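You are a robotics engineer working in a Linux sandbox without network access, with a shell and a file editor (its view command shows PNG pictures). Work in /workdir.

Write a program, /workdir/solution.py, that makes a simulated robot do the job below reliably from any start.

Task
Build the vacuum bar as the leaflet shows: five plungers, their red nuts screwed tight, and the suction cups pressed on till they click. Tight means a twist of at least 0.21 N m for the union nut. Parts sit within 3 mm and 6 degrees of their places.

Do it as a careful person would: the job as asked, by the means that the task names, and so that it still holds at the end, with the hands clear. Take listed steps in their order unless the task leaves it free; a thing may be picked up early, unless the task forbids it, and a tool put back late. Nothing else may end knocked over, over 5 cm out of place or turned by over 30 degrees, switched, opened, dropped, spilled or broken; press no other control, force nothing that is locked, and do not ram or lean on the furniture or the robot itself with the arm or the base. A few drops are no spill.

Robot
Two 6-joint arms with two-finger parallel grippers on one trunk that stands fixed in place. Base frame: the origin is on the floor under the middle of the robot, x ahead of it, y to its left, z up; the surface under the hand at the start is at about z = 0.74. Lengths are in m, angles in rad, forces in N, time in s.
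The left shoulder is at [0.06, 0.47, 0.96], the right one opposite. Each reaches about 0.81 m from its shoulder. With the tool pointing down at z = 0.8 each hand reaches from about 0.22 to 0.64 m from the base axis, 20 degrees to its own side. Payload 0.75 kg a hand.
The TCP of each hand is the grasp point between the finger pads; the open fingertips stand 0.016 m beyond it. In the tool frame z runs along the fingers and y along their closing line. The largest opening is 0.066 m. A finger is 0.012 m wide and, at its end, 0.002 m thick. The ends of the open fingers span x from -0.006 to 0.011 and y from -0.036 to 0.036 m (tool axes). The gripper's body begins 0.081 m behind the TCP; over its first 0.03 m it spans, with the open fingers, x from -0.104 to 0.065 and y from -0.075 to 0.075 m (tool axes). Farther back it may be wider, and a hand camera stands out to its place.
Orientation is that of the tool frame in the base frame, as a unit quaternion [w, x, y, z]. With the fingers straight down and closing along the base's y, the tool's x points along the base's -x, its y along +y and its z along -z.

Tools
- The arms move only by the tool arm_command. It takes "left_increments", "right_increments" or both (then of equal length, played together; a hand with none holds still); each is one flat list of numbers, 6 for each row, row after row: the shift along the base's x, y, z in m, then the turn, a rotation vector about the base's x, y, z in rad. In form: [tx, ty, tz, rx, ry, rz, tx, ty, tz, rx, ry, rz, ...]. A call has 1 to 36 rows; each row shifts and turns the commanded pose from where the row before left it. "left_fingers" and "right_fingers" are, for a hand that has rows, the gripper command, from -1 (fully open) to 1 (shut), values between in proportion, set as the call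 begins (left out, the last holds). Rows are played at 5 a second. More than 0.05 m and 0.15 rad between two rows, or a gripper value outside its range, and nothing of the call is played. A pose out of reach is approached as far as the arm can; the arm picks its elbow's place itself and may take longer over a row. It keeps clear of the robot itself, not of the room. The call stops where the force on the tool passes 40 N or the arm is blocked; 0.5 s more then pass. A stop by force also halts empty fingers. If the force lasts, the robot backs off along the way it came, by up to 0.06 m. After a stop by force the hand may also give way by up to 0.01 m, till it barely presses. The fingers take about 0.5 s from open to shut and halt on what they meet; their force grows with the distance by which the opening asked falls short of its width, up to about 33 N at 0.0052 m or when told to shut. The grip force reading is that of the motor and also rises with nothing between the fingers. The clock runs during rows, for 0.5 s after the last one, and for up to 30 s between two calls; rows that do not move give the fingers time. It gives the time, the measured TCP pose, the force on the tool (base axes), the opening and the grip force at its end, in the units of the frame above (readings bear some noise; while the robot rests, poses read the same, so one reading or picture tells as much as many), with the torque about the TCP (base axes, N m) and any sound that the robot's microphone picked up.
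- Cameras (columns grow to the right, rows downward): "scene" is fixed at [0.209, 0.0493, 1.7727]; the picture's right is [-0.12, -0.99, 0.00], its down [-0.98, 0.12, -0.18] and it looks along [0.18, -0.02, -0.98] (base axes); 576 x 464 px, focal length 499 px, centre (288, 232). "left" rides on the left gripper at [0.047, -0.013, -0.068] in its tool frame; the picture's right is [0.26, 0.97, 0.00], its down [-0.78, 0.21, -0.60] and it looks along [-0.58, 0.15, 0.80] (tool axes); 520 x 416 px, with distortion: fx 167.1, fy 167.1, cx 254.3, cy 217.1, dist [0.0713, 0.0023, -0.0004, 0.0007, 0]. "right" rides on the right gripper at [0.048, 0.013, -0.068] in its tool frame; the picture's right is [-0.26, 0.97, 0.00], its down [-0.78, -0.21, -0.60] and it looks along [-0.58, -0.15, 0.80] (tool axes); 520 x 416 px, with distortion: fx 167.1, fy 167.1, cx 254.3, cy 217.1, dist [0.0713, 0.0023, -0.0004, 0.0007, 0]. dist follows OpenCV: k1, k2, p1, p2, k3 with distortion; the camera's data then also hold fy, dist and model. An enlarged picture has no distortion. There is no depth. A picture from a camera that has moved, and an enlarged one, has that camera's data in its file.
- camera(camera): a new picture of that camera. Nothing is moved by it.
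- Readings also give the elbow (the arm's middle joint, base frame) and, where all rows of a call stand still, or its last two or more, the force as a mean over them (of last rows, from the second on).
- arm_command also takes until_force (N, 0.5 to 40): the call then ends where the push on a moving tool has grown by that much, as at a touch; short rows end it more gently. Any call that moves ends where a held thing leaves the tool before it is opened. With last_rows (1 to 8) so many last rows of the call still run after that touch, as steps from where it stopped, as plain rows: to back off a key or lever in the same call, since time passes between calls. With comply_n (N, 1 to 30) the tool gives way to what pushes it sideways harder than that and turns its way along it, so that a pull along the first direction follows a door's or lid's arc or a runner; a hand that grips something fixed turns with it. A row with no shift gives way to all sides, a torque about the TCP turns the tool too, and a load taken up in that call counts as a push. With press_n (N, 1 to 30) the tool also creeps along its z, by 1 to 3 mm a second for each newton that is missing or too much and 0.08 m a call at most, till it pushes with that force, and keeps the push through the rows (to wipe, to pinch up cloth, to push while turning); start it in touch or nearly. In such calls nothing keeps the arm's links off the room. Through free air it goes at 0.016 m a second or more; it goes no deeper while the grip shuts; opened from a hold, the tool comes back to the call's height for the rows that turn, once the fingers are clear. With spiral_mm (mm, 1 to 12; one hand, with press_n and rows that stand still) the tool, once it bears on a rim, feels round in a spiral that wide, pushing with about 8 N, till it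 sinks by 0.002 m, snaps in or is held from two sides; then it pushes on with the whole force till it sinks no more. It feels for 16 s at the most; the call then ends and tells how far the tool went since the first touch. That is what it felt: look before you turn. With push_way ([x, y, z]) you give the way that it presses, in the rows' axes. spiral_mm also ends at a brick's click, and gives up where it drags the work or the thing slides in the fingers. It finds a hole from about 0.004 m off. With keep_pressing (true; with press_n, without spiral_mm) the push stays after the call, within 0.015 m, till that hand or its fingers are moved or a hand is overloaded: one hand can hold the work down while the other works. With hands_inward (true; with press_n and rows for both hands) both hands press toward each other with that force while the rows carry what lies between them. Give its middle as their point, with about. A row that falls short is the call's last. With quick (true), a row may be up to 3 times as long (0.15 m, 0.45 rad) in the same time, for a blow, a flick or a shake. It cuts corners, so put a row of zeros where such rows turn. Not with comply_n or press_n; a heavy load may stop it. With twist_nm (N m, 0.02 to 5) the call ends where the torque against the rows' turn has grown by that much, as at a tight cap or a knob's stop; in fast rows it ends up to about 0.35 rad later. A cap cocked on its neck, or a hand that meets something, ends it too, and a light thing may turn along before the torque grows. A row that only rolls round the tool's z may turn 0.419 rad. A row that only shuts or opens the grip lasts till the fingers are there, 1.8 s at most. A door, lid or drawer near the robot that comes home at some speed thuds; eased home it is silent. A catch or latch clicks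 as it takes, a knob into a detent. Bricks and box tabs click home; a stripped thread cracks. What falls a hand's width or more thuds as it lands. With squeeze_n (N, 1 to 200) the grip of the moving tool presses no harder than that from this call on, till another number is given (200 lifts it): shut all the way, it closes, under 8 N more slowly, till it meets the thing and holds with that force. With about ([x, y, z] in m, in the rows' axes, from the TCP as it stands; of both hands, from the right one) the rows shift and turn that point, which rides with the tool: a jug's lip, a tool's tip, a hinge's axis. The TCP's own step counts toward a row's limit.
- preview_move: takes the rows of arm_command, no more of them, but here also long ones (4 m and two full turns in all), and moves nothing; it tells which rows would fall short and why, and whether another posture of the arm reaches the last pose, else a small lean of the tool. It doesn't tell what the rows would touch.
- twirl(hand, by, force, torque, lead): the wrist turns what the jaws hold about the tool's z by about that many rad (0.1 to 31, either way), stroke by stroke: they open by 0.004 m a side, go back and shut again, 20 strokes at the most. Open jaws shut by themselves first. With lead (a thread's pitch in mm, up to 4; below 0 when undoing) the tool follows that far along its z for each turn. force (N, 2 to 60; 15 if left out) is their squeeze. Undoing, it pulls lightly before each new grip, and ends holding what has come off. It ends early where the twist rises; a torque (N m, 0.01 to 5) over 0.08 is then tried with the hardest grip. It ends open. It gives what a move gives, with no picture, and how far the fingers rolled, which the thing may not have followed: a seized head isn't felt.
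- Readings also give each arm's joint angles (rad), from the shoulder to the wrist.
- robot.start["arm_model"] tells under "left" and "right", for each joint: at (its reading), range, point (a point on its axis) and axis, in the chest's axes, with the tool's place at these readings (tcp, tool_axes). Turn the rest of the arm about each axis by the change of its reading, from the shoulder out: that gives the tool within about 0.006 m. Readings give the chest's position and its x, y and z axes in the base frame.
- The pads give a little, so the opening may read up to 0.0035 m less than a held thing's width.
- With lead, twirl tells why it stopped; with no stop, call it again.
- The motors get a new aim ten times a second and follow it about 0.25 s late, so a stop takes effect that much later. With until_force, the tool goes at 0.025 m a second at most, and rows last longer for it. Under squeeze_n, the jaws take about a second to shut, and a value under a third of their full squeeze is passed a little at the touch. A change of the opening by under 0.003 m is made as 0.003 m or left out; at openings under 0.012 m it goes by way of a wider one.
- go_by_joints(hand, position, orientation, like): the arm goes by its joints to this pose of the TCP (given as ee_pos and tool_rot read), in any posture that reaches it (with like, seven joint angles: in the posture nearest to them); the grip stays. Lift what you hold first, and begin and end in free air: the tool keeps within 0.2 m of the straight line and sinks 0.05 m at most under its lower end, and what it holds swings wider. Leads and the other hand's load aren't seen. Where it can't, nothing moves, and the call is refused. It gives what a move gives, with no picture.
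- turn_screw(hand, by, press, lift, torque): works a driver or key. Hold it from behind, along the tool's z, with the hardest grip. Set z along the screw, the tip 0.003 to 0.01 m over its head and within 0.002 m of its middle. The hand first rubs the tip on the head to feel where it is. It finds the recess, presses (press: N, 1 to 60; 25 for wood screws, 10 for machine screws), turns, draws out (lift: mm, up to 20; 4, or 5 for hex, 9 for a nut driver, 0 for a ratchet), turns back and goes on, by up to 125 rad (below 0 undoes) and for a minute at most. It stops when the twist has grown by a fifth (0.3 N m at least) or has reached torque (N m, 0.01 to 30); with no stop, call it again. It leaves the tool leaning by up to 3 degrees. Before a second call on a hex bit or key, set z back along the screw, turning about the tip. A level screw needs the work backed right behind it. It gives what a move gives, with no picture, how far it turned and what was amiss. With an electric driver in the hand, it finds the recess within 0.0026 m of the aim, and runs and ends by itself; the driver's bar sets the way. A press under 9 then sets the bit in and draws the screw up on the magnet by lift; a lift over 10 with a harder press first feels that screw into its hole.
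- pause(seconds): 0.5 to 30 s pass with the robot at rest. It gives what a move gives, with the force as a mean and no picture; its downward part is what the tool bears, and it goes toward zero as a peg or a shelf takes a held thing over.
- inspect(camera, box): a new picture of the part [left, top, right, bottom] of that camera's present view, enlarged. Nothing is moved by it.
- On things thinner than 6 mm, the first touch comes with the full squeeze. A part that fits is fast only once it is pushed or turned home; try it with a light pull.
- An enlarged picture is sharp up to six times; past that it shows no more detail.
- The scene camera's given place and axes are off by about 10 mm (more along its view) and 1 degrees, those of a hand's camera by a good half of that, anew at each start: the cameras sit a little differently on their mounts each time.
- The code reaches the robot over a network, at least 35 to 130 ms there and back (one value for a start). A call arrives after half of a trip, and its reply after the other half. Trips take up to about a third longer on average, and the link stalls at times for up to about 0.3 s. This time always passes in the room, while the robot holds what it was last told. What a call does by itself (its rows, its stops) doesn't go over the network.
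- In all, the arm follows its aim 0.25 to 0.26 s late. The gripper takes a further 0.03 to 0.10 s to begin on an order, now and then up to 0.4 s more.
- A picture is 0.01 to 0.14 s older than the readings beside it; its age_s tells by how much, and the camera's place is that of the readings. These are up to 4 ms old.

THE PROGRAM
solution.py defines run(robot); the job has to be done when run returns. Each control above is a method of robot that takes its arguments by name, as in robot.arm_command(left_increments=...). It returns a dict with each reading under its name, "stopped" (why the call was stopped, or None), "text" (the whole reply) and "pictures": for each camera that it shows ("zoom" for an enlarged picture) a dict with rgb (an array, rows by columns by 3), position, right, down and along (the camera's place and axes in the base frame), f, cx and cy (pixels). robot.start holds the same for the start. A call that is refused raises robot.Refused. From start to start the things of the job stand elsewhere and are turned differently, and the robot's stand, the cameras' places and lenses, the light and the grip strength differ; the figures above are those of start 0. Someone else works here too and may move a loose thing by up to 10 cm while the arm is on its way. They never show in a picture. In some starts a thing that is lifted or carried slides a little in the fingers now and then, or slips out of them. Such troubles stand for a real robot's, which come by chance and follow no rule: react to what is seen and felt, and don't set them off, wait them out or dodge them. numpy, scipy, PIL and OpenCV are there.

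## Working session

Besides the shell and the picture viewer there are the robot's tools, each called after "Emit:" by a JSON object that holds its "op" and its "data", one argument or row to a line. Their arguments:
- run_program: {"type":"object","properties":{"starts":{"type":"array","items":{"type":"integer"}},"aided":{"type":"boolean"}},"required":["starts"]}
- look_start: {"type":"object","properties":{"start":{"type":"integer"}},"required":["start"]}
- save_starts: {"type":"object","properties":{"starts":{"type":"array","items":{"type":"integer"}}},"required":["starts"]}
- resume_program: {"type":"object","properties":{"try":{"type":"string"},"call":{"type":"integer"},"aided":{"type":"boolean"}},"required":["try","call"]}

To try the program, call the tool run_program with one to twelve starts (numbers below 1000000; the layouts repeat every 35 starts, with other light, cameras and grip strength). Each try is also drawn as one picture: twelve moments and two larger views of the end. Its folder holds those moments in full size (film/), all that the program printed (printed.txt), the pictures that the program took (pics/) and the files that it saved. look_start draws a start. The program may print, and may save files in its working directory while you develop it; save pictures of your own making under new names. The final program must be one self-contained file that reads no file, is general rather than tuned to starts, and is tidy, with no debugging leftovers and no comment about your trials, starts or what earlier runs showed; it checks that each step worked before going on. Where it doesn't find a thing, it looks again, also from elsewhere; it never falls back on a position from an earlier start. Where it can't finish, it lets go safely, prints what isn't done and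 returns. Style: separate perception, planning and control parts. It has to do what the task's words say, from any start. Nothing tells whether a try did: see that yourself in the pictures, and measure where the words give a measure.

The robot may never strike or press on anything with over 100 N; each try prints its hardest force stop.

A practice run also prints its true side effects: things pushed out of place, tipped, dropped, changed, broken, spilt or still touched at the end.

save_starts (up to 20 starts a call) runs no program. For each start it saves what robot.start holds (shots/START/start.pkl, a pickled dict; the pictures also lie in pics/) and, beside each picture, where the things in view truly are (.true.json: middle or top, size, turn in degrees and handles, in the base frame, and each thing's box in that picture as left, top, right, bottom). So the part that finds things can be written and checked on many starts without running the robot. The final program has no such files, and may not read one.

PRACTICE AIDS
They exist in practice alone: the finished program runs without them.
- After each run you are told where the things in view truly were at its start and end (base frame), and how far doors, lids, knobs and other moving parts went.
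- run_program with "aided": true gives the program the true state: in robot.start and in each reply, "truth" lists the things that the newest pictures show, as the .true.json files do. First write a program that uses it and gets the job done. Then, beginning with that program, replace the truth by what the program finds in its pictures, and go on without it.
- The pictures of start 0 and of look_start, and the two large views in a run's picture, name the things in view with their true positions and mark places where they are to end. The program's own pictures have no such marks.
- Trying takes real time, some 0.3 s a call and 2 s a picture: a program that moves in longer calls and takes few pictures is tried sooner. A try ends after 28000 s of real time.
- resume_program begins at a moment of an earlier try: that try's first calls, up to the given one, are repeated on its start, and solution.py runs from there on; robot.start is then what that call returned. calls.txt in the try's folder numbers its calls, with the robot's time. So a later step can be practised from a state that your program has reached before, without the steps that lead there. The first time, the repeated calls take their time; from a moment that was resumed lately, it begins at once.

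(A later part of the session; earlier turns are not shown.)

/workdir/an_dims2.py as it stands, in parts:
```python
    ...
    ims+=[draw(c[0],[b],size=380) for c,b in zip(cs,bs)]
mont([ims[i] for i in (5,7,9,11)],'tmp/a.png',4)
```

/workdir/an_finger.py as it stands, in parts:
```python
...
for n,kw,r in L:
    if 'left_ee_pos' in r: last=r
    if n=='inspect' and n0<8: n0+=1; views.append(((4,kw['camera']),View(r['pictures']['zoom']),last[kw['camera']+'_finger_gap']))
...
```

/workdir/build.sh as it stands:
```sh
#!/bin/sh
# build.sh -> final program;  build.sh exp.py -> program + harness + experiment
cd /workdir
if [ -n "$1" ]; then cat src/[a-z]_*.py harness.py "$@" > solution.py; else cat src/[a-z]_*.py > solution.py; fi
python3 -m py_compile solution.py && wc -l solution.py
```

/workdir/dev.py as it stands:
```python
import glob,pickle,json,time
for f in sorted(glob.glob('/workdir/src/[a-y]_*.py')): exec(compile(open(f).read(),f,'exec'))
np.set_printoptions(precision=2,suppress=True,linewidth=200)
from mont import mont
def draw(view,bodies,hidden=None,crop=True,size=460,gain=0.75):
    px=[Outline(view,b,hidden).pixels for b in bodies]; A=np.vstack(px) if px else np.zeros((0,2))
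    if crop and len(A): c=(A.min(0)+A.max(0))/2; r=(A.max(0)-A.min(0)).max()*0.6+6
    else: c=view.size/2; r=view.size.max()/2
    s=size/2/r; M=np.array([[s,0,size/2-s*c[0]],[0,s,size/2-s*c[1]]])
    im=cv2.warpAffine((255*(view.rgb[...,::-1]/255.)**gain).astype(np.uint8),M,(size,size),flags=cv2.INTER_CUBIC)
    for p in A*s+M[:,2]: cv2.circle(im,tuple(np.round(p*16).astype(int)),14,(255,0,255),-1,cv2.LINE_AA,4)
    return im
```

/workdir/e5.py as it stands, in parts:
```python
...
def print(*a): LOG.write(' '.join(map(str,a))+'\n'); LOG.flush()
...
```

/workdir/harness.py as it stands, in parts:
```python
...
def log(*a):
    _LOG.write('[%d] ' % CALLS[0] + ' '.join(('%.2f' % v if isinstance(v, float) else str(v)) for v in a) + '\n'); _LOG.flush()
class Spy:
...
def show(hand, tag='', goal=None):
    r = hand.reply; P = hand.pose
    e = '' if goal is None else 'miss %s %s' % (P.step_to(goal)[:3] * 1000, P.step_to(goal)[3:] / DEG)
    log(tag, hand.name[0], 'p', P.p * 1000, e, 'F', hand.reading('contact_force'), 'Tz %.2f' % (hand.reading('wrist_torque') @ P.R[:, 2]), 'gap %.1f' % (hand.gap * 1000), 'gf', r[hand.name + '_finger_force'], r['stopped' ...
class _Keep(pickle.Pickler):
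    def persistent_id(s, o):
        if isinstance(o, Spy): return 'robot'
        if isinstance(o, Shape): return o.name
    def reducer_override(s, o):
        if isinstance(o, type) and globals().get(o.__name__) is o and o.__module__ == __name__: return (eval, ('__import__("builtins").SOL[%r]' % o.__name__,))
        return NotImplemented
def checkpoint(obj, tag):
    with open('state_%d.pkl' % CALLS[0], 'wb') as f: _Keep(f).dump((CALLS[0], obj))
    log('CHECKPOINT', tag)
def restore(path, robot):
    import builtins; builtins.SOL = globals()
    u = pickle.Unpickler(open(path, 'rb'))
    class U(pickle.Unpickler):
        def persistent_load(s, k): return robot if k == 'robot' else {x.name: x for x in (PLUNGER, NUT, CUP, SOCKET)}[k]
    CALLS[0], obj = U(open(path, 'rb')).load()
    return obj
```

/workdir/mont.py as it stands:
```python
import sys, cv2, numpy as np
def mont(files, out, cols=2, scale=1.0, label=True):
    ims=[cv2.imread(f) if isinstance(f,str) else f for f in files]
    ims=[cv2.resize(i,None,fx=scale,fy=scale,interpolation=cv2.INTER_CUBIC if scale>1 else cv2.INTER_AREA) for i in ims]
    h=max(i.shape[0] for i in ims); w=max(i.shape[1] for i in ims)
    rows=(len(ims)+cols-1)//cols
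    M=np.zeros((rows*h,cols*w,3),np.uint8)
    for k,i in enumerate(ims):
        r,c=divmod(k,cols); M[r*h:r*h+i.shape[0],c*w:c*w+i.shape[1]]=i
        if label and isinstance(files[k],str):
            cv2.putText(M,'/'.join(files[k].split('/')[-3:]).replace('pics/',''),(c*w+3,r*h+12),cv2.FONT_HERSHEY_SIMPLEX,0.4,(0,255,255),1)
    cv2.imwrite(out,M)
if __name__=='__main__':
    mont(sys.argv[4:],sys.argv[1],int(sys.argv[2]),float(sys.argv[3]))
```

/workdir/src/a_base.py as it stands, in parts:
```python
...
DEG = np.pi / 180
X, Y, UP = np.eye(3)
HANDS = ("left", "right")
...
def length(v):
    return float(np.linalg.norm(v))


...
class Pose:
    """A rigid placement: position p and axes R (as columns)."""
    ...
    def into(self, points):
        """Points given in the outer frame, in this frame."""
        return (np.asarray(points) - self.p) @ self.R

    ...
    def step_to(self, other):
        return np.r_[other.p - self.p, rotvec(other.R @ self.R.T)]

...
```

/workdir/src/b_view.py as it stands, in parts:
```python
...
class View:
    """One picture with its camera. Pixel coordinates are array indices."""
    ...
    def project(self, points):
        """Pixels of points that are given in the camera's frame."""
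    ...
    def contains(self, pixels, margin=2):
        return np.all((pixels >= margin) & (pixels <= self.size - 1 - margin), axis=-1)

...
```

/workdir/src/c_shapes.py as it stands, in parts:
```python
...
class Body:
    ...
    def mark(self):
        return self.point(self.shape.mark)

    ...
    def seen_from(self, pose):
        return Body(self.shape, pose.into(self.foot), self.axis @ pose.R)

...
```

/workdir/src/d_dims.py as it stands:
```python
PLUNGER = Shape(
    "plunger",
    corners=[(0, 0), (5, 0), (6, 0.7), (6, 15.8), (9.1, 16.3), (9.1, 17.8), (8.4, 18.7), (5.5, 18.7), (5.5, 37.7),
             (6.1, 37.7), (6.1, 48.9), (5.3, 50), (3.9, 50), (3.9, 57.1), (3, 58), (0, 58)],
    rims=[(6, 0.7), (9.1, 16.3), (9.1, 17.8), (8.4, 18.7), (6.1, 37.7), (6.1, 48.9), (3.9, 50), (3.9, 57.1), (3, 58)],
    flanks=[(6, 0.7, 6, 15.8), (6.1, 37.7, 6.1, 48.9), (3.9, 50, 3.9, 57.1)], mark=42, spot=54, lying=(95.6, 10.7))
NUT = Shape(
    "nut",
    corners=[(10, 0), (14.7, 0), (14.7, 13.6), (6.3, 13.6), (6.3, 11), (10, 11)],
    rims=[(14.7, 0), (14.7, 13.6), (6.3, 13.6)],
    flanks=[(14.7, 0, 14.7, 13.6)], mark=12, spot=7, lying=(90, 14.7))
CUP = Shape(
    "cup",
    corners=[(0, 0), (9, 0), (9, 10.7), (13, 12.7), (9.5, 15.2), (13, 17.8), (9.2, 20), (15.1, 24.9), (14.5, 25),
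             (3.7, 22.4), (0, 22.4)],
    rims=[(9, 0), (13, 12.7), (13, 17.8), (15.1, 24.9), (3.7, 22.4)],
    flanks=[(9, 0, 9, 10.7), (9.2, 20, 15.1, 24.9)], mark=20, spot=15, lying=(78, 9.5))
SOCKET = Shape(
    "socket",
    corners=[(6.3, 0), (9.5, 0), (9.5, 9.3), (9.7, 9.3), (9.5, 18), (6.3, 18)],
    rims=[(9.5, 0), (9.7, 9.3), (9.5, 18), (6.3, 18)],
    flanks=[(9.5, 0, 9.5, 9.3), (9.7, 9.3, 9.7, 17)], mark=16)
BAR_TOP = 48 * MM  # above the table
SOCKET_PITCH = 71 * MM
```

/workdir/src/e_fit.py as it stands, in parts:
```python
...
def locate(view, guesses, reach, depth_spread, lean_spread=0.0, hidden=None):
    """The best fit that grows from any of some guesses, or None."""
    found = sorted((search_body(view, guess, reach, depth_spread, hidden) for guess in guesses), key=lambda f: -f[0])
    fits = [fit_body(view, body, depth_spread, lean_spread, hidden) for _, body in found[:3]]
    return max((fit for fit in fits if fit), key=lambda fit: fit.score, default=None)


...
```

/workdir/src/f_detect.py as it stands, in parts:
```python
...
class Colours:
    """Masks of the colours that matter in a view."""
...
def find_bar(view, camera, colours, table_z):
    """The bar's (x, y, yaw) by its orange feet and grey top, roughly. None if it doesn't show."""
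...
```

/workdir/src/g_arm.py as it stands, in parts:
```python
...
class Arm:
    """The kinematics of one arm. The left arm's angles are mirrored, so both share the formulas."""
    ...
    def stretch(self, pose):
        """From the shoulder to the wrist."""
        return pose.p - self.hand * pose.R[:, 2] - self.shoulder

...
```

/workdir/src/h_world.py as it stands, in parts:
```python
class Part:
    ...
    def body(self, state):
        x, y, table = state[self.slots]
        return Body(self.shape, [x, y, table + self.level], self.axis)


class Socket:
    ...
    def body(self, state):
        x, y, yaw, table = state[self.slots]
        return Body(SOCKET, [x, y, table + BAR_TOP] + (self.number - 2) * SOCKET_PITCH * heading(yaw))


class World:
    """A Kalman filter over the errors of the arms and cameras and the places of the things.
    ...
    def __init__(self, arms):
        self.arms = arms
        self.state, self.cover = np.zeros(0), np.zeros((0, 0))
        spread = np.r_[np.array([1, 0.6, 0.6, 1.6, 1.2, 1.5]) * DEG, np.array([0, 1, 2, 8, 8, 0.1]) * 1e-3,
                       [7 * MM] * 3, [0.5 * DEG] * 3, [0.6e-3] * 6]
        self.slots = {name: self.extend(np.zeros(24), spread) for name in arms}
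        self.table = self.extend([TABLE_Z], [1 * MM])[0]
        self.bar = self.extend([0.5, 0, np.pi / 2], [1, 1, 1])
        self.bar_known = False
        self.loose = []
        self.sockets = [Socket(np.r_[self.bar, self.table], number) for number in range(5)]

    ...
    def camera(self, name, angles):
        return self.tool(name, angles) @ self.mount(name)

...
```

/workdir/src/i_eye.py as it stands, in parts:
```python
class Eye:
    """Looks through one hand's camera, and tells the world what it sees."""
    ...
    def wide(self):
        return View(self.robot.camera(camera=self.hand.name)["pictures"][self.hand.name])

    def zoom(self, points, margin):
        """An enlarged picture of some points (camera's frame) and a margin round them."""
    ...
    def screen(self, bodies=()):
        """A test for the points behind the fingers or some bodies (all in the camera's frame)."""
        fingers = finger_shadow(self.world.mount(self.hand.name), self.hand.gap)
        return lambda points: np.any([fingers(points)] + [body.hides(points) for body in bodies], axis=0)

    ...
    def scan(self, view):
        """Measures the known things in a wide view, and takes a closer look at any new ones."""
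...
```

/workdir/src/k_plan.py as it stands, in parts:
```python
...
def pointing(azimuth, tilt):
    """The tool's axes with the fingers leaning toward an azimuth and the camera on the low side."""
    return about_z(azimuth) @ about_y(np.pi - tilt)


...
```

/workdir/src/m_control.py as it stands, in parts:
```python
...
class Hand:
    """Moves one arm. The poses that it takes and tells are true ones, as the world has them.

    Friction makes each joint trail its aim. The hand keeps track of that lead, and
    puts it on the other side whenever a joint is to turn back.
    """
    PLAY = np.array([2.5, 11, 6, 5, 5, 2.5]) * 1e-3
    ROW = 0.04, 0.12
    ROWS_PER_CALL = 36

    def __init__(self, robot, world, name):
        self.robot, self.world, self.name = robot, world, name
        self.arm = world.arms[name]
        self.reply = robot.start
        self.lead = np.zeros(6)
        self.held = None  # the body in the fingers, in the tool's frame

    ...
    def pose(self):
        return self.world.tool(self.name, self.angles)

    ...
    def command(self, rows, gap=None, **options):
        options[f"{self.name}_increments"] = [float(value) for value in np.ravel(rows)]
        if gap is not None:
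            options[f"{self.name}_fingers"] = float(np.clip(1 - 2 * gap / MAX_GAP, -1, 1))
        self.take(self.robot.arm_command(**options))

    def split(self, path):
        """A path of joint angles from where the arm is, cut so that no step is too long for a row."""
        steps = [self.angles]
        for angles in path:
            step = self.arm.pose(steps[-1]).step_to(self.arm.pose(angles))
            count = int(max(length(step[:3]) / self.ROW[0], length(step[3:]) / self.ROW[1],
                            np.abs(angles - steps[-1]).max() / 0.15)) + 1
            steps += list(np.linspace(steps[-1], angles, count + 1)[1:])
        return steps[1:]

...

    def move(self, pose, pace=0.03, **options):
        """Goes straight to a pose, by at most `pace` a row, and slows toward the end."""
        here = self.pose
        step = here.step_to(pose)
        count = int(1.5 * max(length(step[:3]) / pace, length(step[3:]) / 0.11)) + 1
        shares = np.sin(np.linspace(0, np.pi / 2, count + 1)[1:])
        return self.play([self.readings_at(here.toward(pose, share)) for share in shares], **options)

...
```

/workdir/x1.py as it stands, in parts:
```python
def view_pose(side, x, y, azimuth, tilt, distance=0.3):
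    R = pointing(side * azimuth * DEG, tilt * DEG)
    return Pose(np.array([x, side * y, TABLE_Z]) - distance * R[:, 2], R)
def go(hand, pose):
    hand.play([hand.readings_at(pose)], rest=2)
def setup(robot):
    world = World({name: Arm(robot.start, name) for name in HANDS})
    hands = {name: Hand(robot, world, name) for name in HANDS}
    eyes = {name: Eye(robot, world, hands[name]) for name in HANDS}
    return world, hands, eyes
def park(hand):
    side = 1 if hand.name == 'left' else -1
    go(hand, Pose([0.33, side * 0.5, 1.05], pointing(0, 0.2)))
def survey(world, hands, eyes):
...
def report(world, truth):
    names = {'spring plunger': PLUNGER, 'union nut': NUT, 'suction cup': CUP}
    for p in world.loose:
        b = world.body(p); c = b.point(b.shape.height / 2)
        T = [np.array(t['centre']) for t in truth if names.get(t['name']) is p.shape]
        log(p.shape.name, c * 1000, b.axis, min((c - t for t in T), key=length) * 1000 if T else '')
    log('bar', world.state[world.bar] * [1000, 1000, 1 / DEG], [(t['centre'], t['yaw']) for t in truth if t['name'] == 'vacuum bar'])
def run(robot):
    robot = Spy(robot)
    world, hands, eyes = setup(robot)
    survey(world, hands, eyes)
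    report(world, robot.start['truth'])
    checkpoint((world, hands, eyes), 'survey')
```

```bash
cd /workdir && python3 - <<'E'
s=open('src/m_control.py').read()
a=s.index("    def split(self"); b=s.index("    def move(self")
s=s[:a]+'''    def rows(self, first, second):
        """Rows that take the aim from one set of joint angles to another, by way of those between."""
        step = self.arm.pose(first).step_to(self.arm.pose(second))
        if length(step[:3]) < 0.048 and length(step[3:]) < 0.145 and np.abs(second - first).max() < 0.2:
            return [step]
        middle = (first + second) / 2
        return self.rows(first, middle) + self.rows(middle, second)

    def play(self, path, rest=0, **options):
        """Follows a path of joint readings. False if the robot stopped on the way."""
        steps, leads = np.array([self.angles] + list(path)), [self.lead]
        for step in np.diff(steps, axis=0):
            leads.append(np.clip(leads[-1] + 8 * step, -self.PLAY, self.PLAY))
        aims = steps + leads
        rows = [row for pair in zip(aims, aims[1:]) for row in self.rows(*pair)] + [np.zeros(6)] * rest
        for first in range(0, len(rows), self.ROWS_PER_CALL):
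            self.command(rows[first:first + self.ROWS_PER_CALL], **options)
            if self.reply["stopped"] or "out of reach" in self.reply["text"]:
                self.lead = np.zeros(6)
                return False
        stuck = np.clip(aims[-1] - self.angles, -self.PLAY, self.PLAY)
        self.lead = np.where(np.abs(steps[-1] - steps[0]) > 0.03, leads[-1], stuck)
        return True

'''+s[b:]
s=s.replace("    ROW = 0.04, 0.12\n","")
open('src/m_control.py','w').write(s)
s=open('harness.py').read()
s+='''def guarded(f):
    def run(robot):
        try: f(Spy(robot))
        except Exception: log('CRASH', traceback.format_exc()); print('crash')
    return run
'''
open('harness.py','w').write(s)
s=open('x1.py').read()
s=s.replace('''def run(robot):
    robot = Spy(robot)
''','''@guarded
def run(robot):
''')
open('x1.py','w').write(s)
E
cat runs/008_start0/out.txt; ./build.sh x1.py; ls runs/008_start0
```

```text
[2] view l p [394.6 99.9 1027.0] miss [0.2 0.1 3.0] [-0.3 -0.1 0.5] F [1.0 -1.8 3.0] Tz -0.04 gap 66.1 gf 0.10  t=4.7
[8] calib True [0.3 -3.0 0.4]
[9] bar True [448.7 24.5 95.2]
[15] scan cccpp cpu 1.40 off [-0.0 -0.2 -0.2 0.9 -0.1 0.1] table 739.93
[16] view l p [320.8 120.9 989.6] miss [1.6 0.8 -3.4] [0.2 -1.0 -0.1] F [6.2 -7.8 0.1] Tz 0.01 gap 66.1 gf 0.00  t=12.6
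[22] scan cccppnnncnppp cpu 1.39 off [0.3 -0.3 -0.0 1.6 -1.9 1.0] table 739.51
[23] view l p [511.0 200.5 974.9] miss [-1.6 -3.1 -1.1] [0.5 -0.2 -0.4] F [-3.6 2.6 1.1] Tz 0.07 gap 66.1 gf 0.10  t=16.7
[27] scan cccppnnncnppp cpu 0.89 off [0.3 0.2 -0.2 1.5 -2.3 1.2] table 739.37
[28] view l p [545.4 420.1 963.3] miss [1.8 1.4 3.3] [1.0 -1.0 0.1] F [-9.6 -0.8 -1.2] Tz 0.03 gap 66.1 gf 0.20  t=20.8
[31] scan cccppnnncnppp cpu 0.49 off [0.5 0.1 -0.2 1.3 -2.2 1.3] table 739.22
[32] view l p [344.8 328.2 991.8] miss [-2.4 0.1 -5.6] [-2.2 -0.9 0.9] F [6.9 -3.8 0.6] Tz 0.01 gap 66.1 gf 0.10  t=25.9
[35] scan cccppnnncnppp cpu 0.50 off [0.6 0.3 -0.1 1.3 -2.2 1.2] table 739.24
1190 solution.py
calls.txt
film
film.png
fit_0010_0001.jpg
fit_0010_0002.jpg
fit_0011_0003.jpg
fit_0011_0004.jpg
fit_0012_0005.jpg
fit_0012_0006.jpg
fit_0013_0007.jpg
fit_0013_0008.jpg
fit_0014_0009.jpg
fit_0014_0010.jpg
fit_0015_0011.jpg
fit_0015_0012.jpg
fit_0018_0013.jpg
fit_0018_0014.jpg
fit_0019_0015.jpg
fit_0019_0016.jpg
fit_0020_0017.jpg
fit_0020_0018.jpg
fit_0021_0019.jpg
fit_0021_0020.jpg
fit_0022_0021.jpg
fit_0022_0022.jpg
fit_0025_0023.jpg
fit_0025_0024.jpg
fit_0026_0025.jpg
fit_0026_0026.jpg
fit_0027_0027.jpg
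fit_0027_0028.jpg
fit_0030_0029.jpg
fit_0030_0030.jpg
fit_0031_0031.jpg
fit_0031_0032.jpg
fit_0034_0033.jpg
fit_0034_0034.jpg
fit_0035_0035.jpg
fit_0035_0036.jpg
log.pkl
out.txt
pics
printed.txt
solution.py
```

```bash
cd /workdir && cat > x2.py <<'E'
@guarded
def run(robot):
    world, hands, eyes = setup(robot)
    survey(world, hands, eyes)
    report(world, robot.start['truth'])
    checkpoint((world, hands, eyes), 'survey')
    for name, side in (('left', 1), ('right', -1)):
        hand, eye = hands[name], eyes[name]
        go(hand, view_pose(side, 0.5, 0.1, -20, 25, 0.32))
        for k, az, tilt in ((3, -20, 45), (4, -50, 10), (2, -45, 50), (3, -80, 40)):
            s = world.sockets[k if side > 0 else 4 - k]
            R = pointing(side * az * DEG, tilt * DEG)
            goal = Pose(world.body(s).mark + 0.06 * UP - 0.04 * R[:, 2], R)
            if length(hand.arm.stretch(goal)) > 0.595: log('far'); continue
            go(hand, goal); show(hand, 'close', goal)
            eye.scan(eye.wide())
            for s in world.sockets:
                b = world.body(s).seen_from(hand.camera)
                if not eye.lens.contains(eye.lens.project(b.mark), 30) or eye.screen()(b.mark[None])[0]: continue
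                v = eye.zoom([b.mark], 0.025); f = locate(v, [b], 0.006, 0.004, 0, eye.screen())
                if f: log('socket', s.number, f.score, f.share, (f.body.mark - b.mark) @ hand.camera.R.T * 1000)
        go(hand, view_pose(side, 0.5, 0.1, -20, 25, 0.32))
        park(hand)
E
python3 - <<'E'
s=open('/workdir/x1.py').read(); open('/workdir/x1.py','w').write(s[:s.index('@guarded')])
E
./build.sh x1.py x2.py
```

```text
1207 solution.py
```

Emit:
{"op": "run_program", "data": {
  "starts": [0,3],
  "aided": true
}}

```text
start 0: the program ran to its end; ended at 129 s after 145 calls; force stops 0; side effects: none; picture: runs/009_start0/film.png
truly, at the start (base frame, m): vacuum bar middle [0.444, 0.015, 0.773], turned -87.0 degrees; spring plunger middle [0.3, 0.062, 0.769], turned -174.0 degrees; spring plunger middle [0.621, 0.224, 0.769], turned -70.0 degrees; spring plunger middle [0.38, 0.322, 0.769], turned 131.0 degrees; spring plunger middle [0.669, 0.234, 0.769], turned 10.0 degrees; spring plunger middle [0.349, 0.181, 0.769], turned 105.0 degrees; union nut middle [0.28, 0.189, 0.747], turned 119.0 degrees; suction cup middle [0.535, -0.317, 0.752], turned 138.0 degrees; union nut middle [0.371, -0.33, 0.747], turned 79.0 degrees; suction cup middle [0.289, -0.184, 0.752], turned -104.0 degrees; union nut middle [0.34, -0.065, 0.747], turned 23.0 degrees; suction cup middle [0.574, -0.185, 0.752], turned 173.0 degrees; union nut middle [0.314, -0.236, 0.747], turned 9.0 degrees; suction cup middle [0.571, 0.03, 0.752], turned -174.0 degrees; union nut middle [0.276, -0.333, 0.747], turned -157.0 degrees; suction cup middle [0.551, -0.102, 0.752], turned 20.0 degrees
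truly, at the end (base frame, m): vacuum bar middle [0.444, 0.015, 0.773], turned -87.0 degrees; spring plunger middle [0.3, 0.062, 0.769], turned -174.0 degrees; spring plunger middle [0.621, 0.224, 0.769], turned -70.0 degrees; spring plunger middle [0.38, 0.322, 0.769], turned 131.0 degrees; spring plunger middle [0.669, 0.234, 0.769], turned 10.0 degrees; spring plunger middle [0.349, 0.181, 0.769], turned 105.0 degrees; union nut middle [0.28, 0.189, 0.747], turned 119.0 degrees; suction cup middle [0.535, -0.317, 0.752], turned 138.0 degrees; union nut middle [0.371, -0.33, 0.747], turned 79.0 degrees; suction cup middle [0.289, -0.184, 0.752], turned -104.0 degrees; union nut middle [0.34, -0.065, 0.747], turned 23.0 degrees; suction cup middle [0.574, -0.185, 0.752], turned 173.0 degrees; union nut middle [0.314, -0.236, 0.747], turned 9.0 degrees; suction cup middle [0.571, 0.03, 0.752], turned -174.0 degrees; union nut middle [0.276, -0.333, 0.747], turned -157.0 degrees; suction cup middle [0.551, -0.102, 0.752], turned 20.0 degrees

start 3: the program ran to its end; ended at 101 s after 107 calls; force stops 0; side effects: none; picture: runs/009_start3/film.png
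truly, at the start (base frame, m): vacuum bar middle [0.548, 0.151, 0.773], turned 104.0 degrees; spring plunger middle [0.413, 0.305, 0.748], turned -13.0 degrees; spring plunger middle [0.451, 0.532, 0.769], turned 134.0 degrees; spring plunger middle [0.358, 0.225, 0.769], turned -55.0 degrees; spring plunger middle [0.62, 0.492, 0.769], turned -95.0 degrees; spring plunger middle [0.413, 0.368, 0.748], turned -146.0 degrees; union nut middle [0.407, 0.178, 0.747], turned -78.0 degrees; suction cup middle [0.537, -0.145, 0.752], turned -143.0 degrees; union nut middle [0.415, 0.112, 0.747], turned 58.0 degrees; suction cup middle [0.465, -0.124, 0.752], turned -109.0 degrees; union nut middle [0.307, -0.051, 0.747], turned -7.0 degrees; suction cup middle [0.393, -0.129, 0.752], turned -9.0 degrees; union nut middle [0.303, 0.084, 0.747], turned -134.0 degrees; suction cup middle [0.41, -0.03, 0.752], turned -171.0 degrees; union nut middle [0.306, 0.16, 0.747], turned 79.0 degrees; suction cup middle [0.31, -0.127, 0.752], turned 0.0 degrees
truly, at the end (base frame, m): vacuum bar middle [0.548, 0.151, 0.773], turned 104.0 degrees; spring plunger middle [0.413, 0.305, 0.748], turned -13.0 degrees; spring plunger middle [0.451, 0.532, 0.769], turned 134.0 degrees; spring plunger middle [0.358, 0.225, 0.769], turned -55.0 degrees; spring plunger middle [0.62, 0.492, 0.769], turned -95.0 degrees; spring plunger middle [0.413, 0.368, 0.748], turned -146.0 degrees; union nut middle [0.407, 0.178, 0.747], turned -78.0 degrees; suction cup middle [0.537, -0.145, 0.752], turned -143.0 degrees; union nut middle [0.415, 0.112, 0.747], turned 58.0 degrees; suction cup middle [0.465, -0.124, 0.752], turned -109.0 degrees; union nut middle [0.307, -0.051, 0.747], turned -7.0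 degrees; suction cup middle [0.393, -0.129, 0.752], turned -9.0 degrees; union nut middle [0.303, 0.084, 0.747], turned -134.0 degrees; suction cup middle [0.41, -0.03, 0.752], turned -171.0 degrees; union nut middle [0.306, 0.16, 0.747], turned 79.0 degrees; suction cup middle [0.31, -0.127, 0.752], turned 0.0 degrees
```

```bash
cd /workdir && grep -v view runs/009_start0/out.txt | cut -c1-170; grep -v 'view\|close\|socket' runs/009_start3/out.txt | cut -c1-170
```

```text
[8] calib True [0.3 -3.0 0.4]
[9] bar True [448.1 24.3 95.3]
[15] scan cccpp cpu 1.80 off [-0.1 -0.2 -0.2 0.8 -0.1 0.1] table 739.93
[22] scan cccppnnncnppp cpu 1.63 off [0.2 -0.3 -0.1 1.7 -1.8 0.7] table 739.56
[26] scan cccppnnncnppp cpu 0.65 off [0.5 0.3 -0.3 1.5 -2.1 1.3] table 739.29
[30] scan cccppnnncnppp cpu 0.58 off [0.6 0.2 -0.3 1.3 -2.2 1.3] table 739.17
[33] scan cccppnnncnppp cpu 0.32 off [0.7 0.4 -0.2 1.3 -2.2 1.3] table 739.30
[41] calib True [-5.5 2.5 -7.5]
[42] bar True [458.7 15.9 93.8]
[44] scan cccppnnncnpppc cpu 0.66 off [-1.6 -0.4 0.0 1.4 -0.5 -2.6] table 739.16
[48] scan cccppnnncnpppc cpu 0.59 off [-1.2 -1.2 1.0 0.9 -0.8 -1.2] table 738.68
[54] scan cccppnnncnpppc cpu 1.23 off [-1.2 -1.1 0.9 1.0 -0.8 -1.4] table 738.89
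[58] scan cccppnnncnpppc cpu 0.67 off [-1.1 -0.8 0.7 1.1 -0.8 -1.3] table 738.83
[61] scan cccppnnncnpppcn cpu 0.36 off [-1.0 -0.7 0.6 1.0 -0.7 -1.1] table 739.21
[62] cup [576.7 28.1 751.7] [0.0 0.0 1.0] [5.7 -1.9 -0.3]
[62] cup [555.5 -105.5 751.7] [0.0 0.0 1.0] [4.5 -3.5 -0.3]
[62] cup [578.2 -188.9 751.7] [0.0 0.0 1.0] [4.2 -3.9 -0.3]
[62] plunger [677.0 232.8 768.2] [0.0 0.0 1.0] [8.0 -1.2 -0.8]
[62] plunger [628.6 223.5 768.2] [0.0 0.0 1.0] [7.6 -0.5 -0.8]
[62] nut [315.5 -238.7 746.0] [0.0 0.0 1.0] [1.5 -2.7 -1.0]
[62] nut [343.4 -66.9 746.0] [0.0 0.0 1.0] [3.4 -1.9 -1.0]
[62] nut [285.5 189.5 746.0] [0.0 0.0 1.0] [5.5 0.5 -1.0]
[62] cup [290.8 -185.8 751.7] [0.0 0.0 1.0] [1.8 -1.8 -0.3]
[62] nut [372.2 -333.0 746.0] [0.0 0.0 1.0] [1.2 -3.0 -1.0]
[62] plunger [355.0 180.5 768.2] [0.0 0.0 1.0] [6.0 -0.5 -0.8]
[62] plunger [304.2 61.3 768.2] [0.0 0.0 1.0] [4.2 -0.7 -0.8]
[62] plunger [387.4 323.5 768.2] [0.0 0.0 1.0] [7.4 1.5 -0.8]
[62] cup [537.1 -321.6 751.7] [0.0 0.0 1.0] [2.1 -4.6 -0.3]
[62] nut [277.1 -335.5 746.0] [0.0 0.0 1.0] [1.1 -2.5 -1.0]
[62] bar [448.7 13.1 92.6] [([0.444, 0.015, 0.773], -87.0)]
[62] CHECKPOINT survey
[64] close l p [417.7 95.7 892.6] miss [1.2 -2.0 -1.1] [0.1 0.4 0.2] F [0.6 -1.5 2.9] Tz -0.10 gap 66.1 gf 0.10  t=64.8
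[69] socket 0 0.70 1.00 [-1.2 3.0 2.1]
[70] socket 1 0.65 1.00 [-1.2 1.9 2.1]
[71] socket 2 0.67 1.00 [-1.4 1.1 2.3]
[72] socket 3 0.69 1.00 [-1.5 0.0 2.3]
[73] socket 4 0.65 1.00 [-1.5 -1.1 2.3]
[74] close l p [438.4 160.7 900.6] miss [-0.0 -1.1 1.6] [0.0 -1.1 -1.0] F [-6.1 5.5 0.7] Tz 0.05 gap 66.1 gf 0.10  t=71.4
[78] socket 3 0.72 1.00 [-0.8 1.1 1.6]
[79] socket 4 0.65 1.00 [-1.0 0.2 2.3]
[80] close l p [423.9 32.9 884.8] miss [4.0 1.2 3.7] [-0.4 0.4 0.3] F [0.3 -0.6 1.6] Tz -0.06 gap 66.1 gf 0.10  t=75.9
[87] socket 0 0.77 1.00 [-1.0 2.6 2.4]
[88] socket 1 0.72 1.00 [-1.0 1.6 2.3]
[89] socket 2 0.64 1.00 [-1.3 0.8 2.5]
[90] socket 3 0.58 0.90 [-1.5 -0.3 2.6]
[91] close l p [444.4 110.8 892.3] miss [-2.0 -2.4 1.2] [0.3 -1.2 -0.5] F [0.2 -0.6 -4.8] Tz 0.04 gap 66.1 gf 0.00  t=83.3
[96] socket 0 0.76 1.00 [-0.7 2.8 -0.3]
[97] socket 1 0.74 1.00 [-0.8 2.5 0.0]
[98] socket 2 0.77 1.00 [-0.9 1.9 -0.0]
[99] socket 3 0.71 1.00 [-1.0 1.2 0.2]
[103] close r p [425.7 -68.7 888.6] miss [0.6 0.3 2.1] [-0.2 -0.2 -0.4] F [0.4 2.3 3.6] Tz 0.08 gap 65.7 gf 0.00  t=99.3
[110] socket 0 0.59 1.00 [-1.4 1.0 2.4]
[111] socket 1 0.70 1.00 [-1.4 -0.1 2.5]
[112] socket 2 0.69 1.00 [-1.2 -1.0 2.5]
[113] socket 3 0.72 1.00 [-1.1 -2.0 2.6]
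[114] socket 4 0.71 1.00 [-1.1 -3.1 2.8]
[115] close r p [452.5 -135.3 901.5] miss [-0.6 1.1 0.9] [-0.1 -0.7 0.9] F [-9.0 -6.9 -0.7] Tz -0.03 gap 65.7 gf 0.10  t=106.8
[120] socket 0 0.71 1.00 [-1.0 -0.6 2.5]
[121] socket 1 0.73 0.90 [-0.7 -1.5 1.9]
[122] close r p [425.2 -5.7 885.7] miss [3.3 -2.6 2.9] [0.4 0.5 -0.3] F [4.2 8.6 -5.4] Tz 0.05 gap 65.7 gf 0.00  t=111.3
[129] socket 1 0.58 1.00 [-1.6 -0.1 1.5]
[130] socket 2 0.69 1.00 [-1.5 -1.2 1.5]
[131] socket 3 0.80 1.00 [-1.4 -2.2 1.4]
[132] socket 4 0.80 1.00 [-1.3 -3.1 1.4]
[133] close r p [450.1 -85.0 895.3] miss [-1.1 2.3 -1.6] [-0.6 -1.3 0.1] F [1.9 0.7 -4.9] Tz -0.08 gap 65.7 gf 0.10  t=118.2
[140] socket 1 0.71 1.00 [-1.1 -1.6 0.4]
[141] socket 2 0.77 1.00 [-0.9 -2.3 -0.2]
[142] socket 3 0.80 1.00 [-0.8 -3.0 -0.6]
[143] socket 4 0.85 1.00 [-0.7 -3.7 -1.0]
[8] calib True [4.2 -5.4 -2.6]
[9] bar True [547.1 142.2 95.5]
[15] scan nnc cpu 1.99 off [0.1 -0.1 -0.1 -1.7 -1.0 -0.9] table 740.06
[21] scan nncnnnnncccpp cpu 1.42 off [0.1 -0.1 -0.2 -1.7 -0.9 -1.0] table 740.05
[28] scan nncnnnnncccppc cpu 1.61 off [-0.6 -0.2 -0.4 -0.8 -0.4 -4.8] table 740.53
[35] scan nncnnnnncccppcpp cpu 1.60 off [-1.2 0.7 -0.4 -0.1 -1.4 -7.8] table 739.54
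[39] scan nncnnnnncccppcpp cpu 0.61 off [-1.2 0.6 -0.3 0.1 -1.4 -8.1] table 739.45
[47] calib True [2.4 -2.0 2.1]
[48] bar True [556.6 145.9 103.7]
[50] scan nncnnnnncccppcpp cpu 0.59 off [-0.9 -0.5 0.2 -1.0 1.8 -1.2] table 739.74
[52] scan nncnnnnncccppcpp cpu 0.13 off [-0.6 -0.9 0.9 -1.1 1.9 -0.2] table 739.37
[54] scan nncnnnnncccppcpp cpu 0.07 off [-1.0 -0.4 0.5 -1.0 1.7 -0.9] table 739.43
[56] scan nncnnnnncccppcpp cpu 0.08 off [-0.9 -0.3 0.4 -0.9 1.6 -0.9] table 739.80
[58] scan nncnnnnncccppcpp cpu 0.04 off [-0.7 -0.2 0.2 -1.0 1.7 -0.6] table 740.30
[59] nut [410.3 174.2 747.1] [0.0 0.0 1.0] [3.3 -3.8 0.1]
[59] nut [417.7 107.0 747.1] [0.0 0.0 1.0] [2.7 -5.0 0.1]
[59] cup [536.6 -153.6 752.8] [0.0 0.0 1.0] [-0.4 -8.6 0.8]
[59] nut [417.9 105.6 747.1] [0.0 0.0 1.0] [2.9 -6.4 0.1]
[59] nut [410.5 172.8 747.1] [0.0 0.0 1.0] [3.5 -5.2 0.1]
[59] nut [306.7 -56.8 747.1] [0.0 0.0 1.0] [-0.3 -5.8 0.1]
[59] nut [304.3 78.8 747.1] [0.0 0.0 1.0] [1.3 -5.2 0.1]
[59] nut [308.3 155.9 747.1] [0.0 0.0 1.0] [2.3 -4.1 0.1]
[59] cup [410.6 -36.8 752.8] [0.0 0.0 1.0] [0.6 -6.8 0.8]
[59] cup [391.9 -136.6 752.8] [0.0 0.0 1.0] [-1.1 -7.6 0.8]
[59] cup [308.8 -133.4 752.8] [0.0 0.0 1.0] [-1.2 -6.4 0.8]
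[59] plunger [420.4 362.8 748.2] [0.0 -1.0 -0.1] [7.4 -5.2 0.2]
[59] plunger [362.3 220.4 769.3] [0.0 0.0 1.0] [4.3 -4.6 0.3]
[59] cup [464.1 -131.9 752.8] [0.0 0.0 1.0] [-0.9 -7.9 0.8]
[59] plunger [628.4 485.0 769.3] [0.0 0.0 1.0] [8.4 -7.0 0.3]
[59] plunger [419.0 300.8 748.2] [0.2 -1.0 -0.1] [6.0 -4.2 0.2]
[59] bar [552.4 144.3 102.4] [([0.548, 0.151, 0.773], 104.0)]
[59] CHECKPOINT survey
[105] far
[105] far
[105] far
[105] far
```

```bash
cd /workdir && cat > offline.py <<'E'
exec(open('/workdir/dev.py').read())
import os
def load(run):
    L=[]; f=open(f'/workdir/runs/{run}/log.pkl','rb')
    while True:
        try: L.append(pickle.load(f))
        except EOFError: break
    return L
class Replay:
    """gives back logged pictures"""
    def __init__(s,run):
        s.run=run; s.L=load(run); s.start=s.L[0][2]
        files=sorted(glob.glob(f'/workdir/runs/{run}/pics/*.png'),key=lambda p:int(os.path.basename(p).split('_')[0])); files=[p for p in files if not os.path.basename(p).startswith('000')]
        idx=[i for i,l in enumerate(s.L) if i and l[2].get('pictures')]
        s.files=dict(zip(idx,files)); assert len(idx)==len(files),(len(idx),len(files))
    def view(s,i):
        p=dict(list(s.L[i][2]['pictures'].values())[0]); p['rgb']=cv2.imread(s.files[i])[...,::-1]; return View(p)
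    def reply(s,i):
        while 'left_ee_pos' not in s.L[i][2]: i-=1
        return s.L[i][2]
E
cat > /tmp/a.py <<'E'
exec(open('offline.py').read())
R=Replay('009_start3'); st=R.start
w=World({n:Arm(st,n) for n in HANDS}); h=Hand(R,w,'left'); e=Eye(R,w,h); w.state[w.slots['left'][12:15]]=[.0042,-.0054,-.0026]
h.reply=R.reply(9); v=R.view(9); C=Colours(v,e.gains); b=find_bar(v,h.camera,C,0.74); print(b)
s=w.state.copy(); s[w.bar]=b; G=[k.body(s).seen_from(h.camera) for k in w.sockets]
F=[locate(v,[g],.014,.005,hidden=e.screen()) for g in G]; print([(f.score,f.share) for f in F if f])
a=draw(v,G,crop=False,size=900); c=draw(v,[f.body for f in F if f],crop=False,size=900)
cv2.imwrite('tmp/a.png',np.hstack([a,c])[80:600])
E
./py /tmp/a.py
```

```text
[0.56 0.17 1.61]
[(0.3924994588533398, np.float64(1.0)), (0.34974416431633554, np.float64(1.0)), (0.477965683590538, np.float64(1.0)), (0.5266827407846195, np.float64(1.0)), (0.5481302009527766, np.float64(1.0))]
```

View /workdir/tmp/a.png

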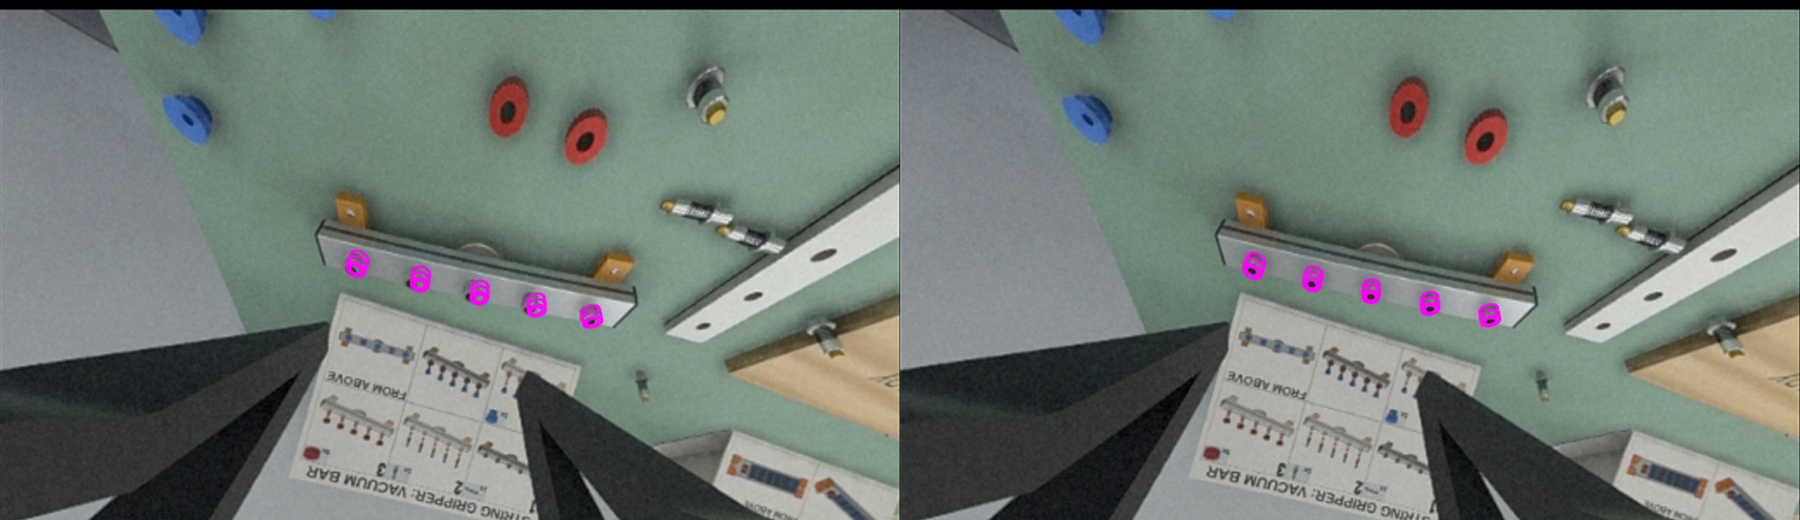

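```bash
cd /workdir && sed -i 's/np.array(\[1, 0.6, 0.6, 1.6, 1.2, 1.5\]) \* DEG/np.array([1.3, 0.9, 0.9, 2.5, 2.2, 3.5]) * DEG/' src/h_world.py && sed -i 's/SOCKET_PITCH = 71/SOCKET_PITCH = 70/' src/d_dims.py && cat > /tmp/a.py <<'E'
exec(open('offline.py').read())
exec(open('harness.py').read().split('class _Keep')[1].join(['class Spy: pass\nCALLS=[0]\nclass _Keep','']))
from scipy.optimize import least_squares
R=Replay('009_start0'); st=R.start
w,H,E=restore('runs/009_start0/state_62.pkl',R)
names = {'spring plunger': PLUNGER, 'union nut': NUT, 'suction cup': CUP}
obs=[]
for i in R.files:
    n=R.L[i][1]['camera']; h=H[n]; h.reply=R.reply(i); v=R.view(i); e=E[n]
    if i<9 or h.gap<0.06: continue
    for t in w.loose+w.sockets:
        b=w.body(t).seen_from(h.camera)
        if b.mark[2]<0.03 or not v.contains(v.project(b.mark),15) or length(b.mark)/v.f>0.0016: continue
        f=locate(v,[b],.005,.004,0,e.screen())
        if f and f.score>0.55 and f.share>0.9: obs.append((n,h.angles,t,f,v.f,i))
print(len(obs),sum(o[4]>200 for o in obs))
T={id(p):min((np.array(t['centre']) for t in st['truth'] if names.get(t['name']) is p.shape),key=lambda c:length(c-w.body(p).mark)) for p in w.loose}
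idx=np.r_[w.slots['left'][:18],w.slots['right'][:18],w.bar,np.concatenate([p.slots[:2] for p in w.loose])]
w.state[w.table]=0.74; x0=w.state.copy(); sp=np.r_[np.array([1.3,.9,.9,2.5,2.2,3.5])*DEG,np.array([.01,1,2,8,8,.1])*1e-3]
w.state[w.slots['left'][18:]]=0; w.state[w.slots['right'][18:]]=0
def res(x,out=False):
    global BAR_TOP,SOCKET_PITCH
    w.state[idx]=x[:-2]; BAR_TOP,SOCKET_PITCH=x[-2:]; r=[]; cams={}; D=[]
    for n,q,t,f,ff,i in obs:
        if i not in cams: cams[i]=w.camera(n,q)
        m=cams[i].into(w.body(t).mark); r.append((m[:2]/m[2]-f.sighting[:2])/np.hypot(f.spread[0],0.0003/m[2])); D.append(np.log(m[2])-f.sighting[2])
    if out: return np.array(r),np.array(D)
    return np.r_[np.concatenate(r),np.concatenate([np.r_[w.state[w.slots[n][:12]]/sp,(w.state-x0)[w.slots[n][12:18]]/np.r_[[.0003]*3,[.003]*3]] for n in HANDS]),np.concatenate([(w.state[p.slots[:2]]-T[id(p)][:2])/.0003 for p in w.loose])]
s=least_squares(res,np.r_[x0[idx],0.048,0.07],x_scale=0.01,loss='soft_l1',max_nfev=12)
print(s.x[-2:]*1000,np.sqrt(np.diag(np.linalg.inv(s.jac.T@s.jac)))[-2:]*1000,w.state[w.bar]*[1000,1000,1/DEG]); r,D=res(s.x,True)
for n in HANDS: print(w.state[w.slots[n][:6]]/DEG,w.state[w.slots[n][6:12]]*1000,(w.state-x0)[w.slots[n][12:18]]*1000)
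for sh in (PLUNGER,NUT,CUP,SOCKET):
  for z in (0,1):
    k=[j for j,o in enumerate(obs) if o[2].shape is sh and (o[4]>200)==z]
    if k: print(sh.name,z,len(k),'rms',np.sqrt((r[k]**2).mean()).round(2),'scale %%: %.2f +- %.2f'%(D[k].mean()*100,D[k].std()*100))
E
./py /tmp/a.py
```

```text
104 80
[48.22 70.4 ] [0.24 0.17] [448.68  12.72  92.61]
[-0.76 -0.15  0.16  1.38 -2.48  1.43] [ 0.   -0.02  1.25  4.96  0.51  0.  ] [ 0.39  0.06 -1.01 -0.22 -0.3  -0.07]
[-0.94 -0.67  0.59  1.1  -0.66 -1.09] [ 0.    0.01  1.04  1.04 -8.14  0.  ] [ 0.38  0.26  0.53 -0.82  0.2   0.02]
plunger 1 10 rms 1.79 scale %: -0.76 +- 0.40
nut 0 1 rms 1.12 scale %: 0.16 +- 0.00
nut 1 2 rms 1.75 scale %: 0.91 +- 0.06
cup 0 3 rms 0.76 scale %: -0.60 +- 0.43
cup 1 15 rms 2.41 scale %: -0.73 +- 0.22
socket 0 20 rms 1.08 scale %: 0.20 +- 0.79
socket 1 53 rms 2.96 scale %: 0.65 +- 0.27
```

```bash
cd /workdir && sed -i "s/,loss='soft_l1',max_nfev=12/,max_nfev=30/" /tmp/a.py && cp /tmp/a.py an_bundle.py && ./py /tmp/a.py
```

```text
104 80
[48.25 69.87] [0.13 0.07] [444.83  15.22  92.93]
[-0.73 -0.61  0.82  1.07 -2.59  1.21] [-0.    0.12  1.71 10.02 -2.23 -0.  ] [-0.78 -0.57 -0.61 -2.57 -1.63  3.86]
[-0.49 -0.22  0.24  1.27 -0.47 -1.12] [  0.    -0.57   1.27 -13.97 -15.96  -0.  ] [ 0.12 -0.78 -0.06 -0.43 -0.43 -1.65]
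plunger 1 10 rms 1.16 scale %: -1.76 +- 0.30
nut 0 1 rms 0.97 scale %: 0.03 +- 0.00
nut 1 2 rms 1.17 scale %: 0.59 +- 0.13
cup 0 3 rms 1.58 scale %: -1.47 +- 0.32
cup 1 15 rms 0.95 scale %: -1.22 +- 0.22
socket 0 20 rms 1.05 scale %: -0.58 +- 0.68
socket 1 53 rms 1.29 scale %: -0.16 +- 0.26
```

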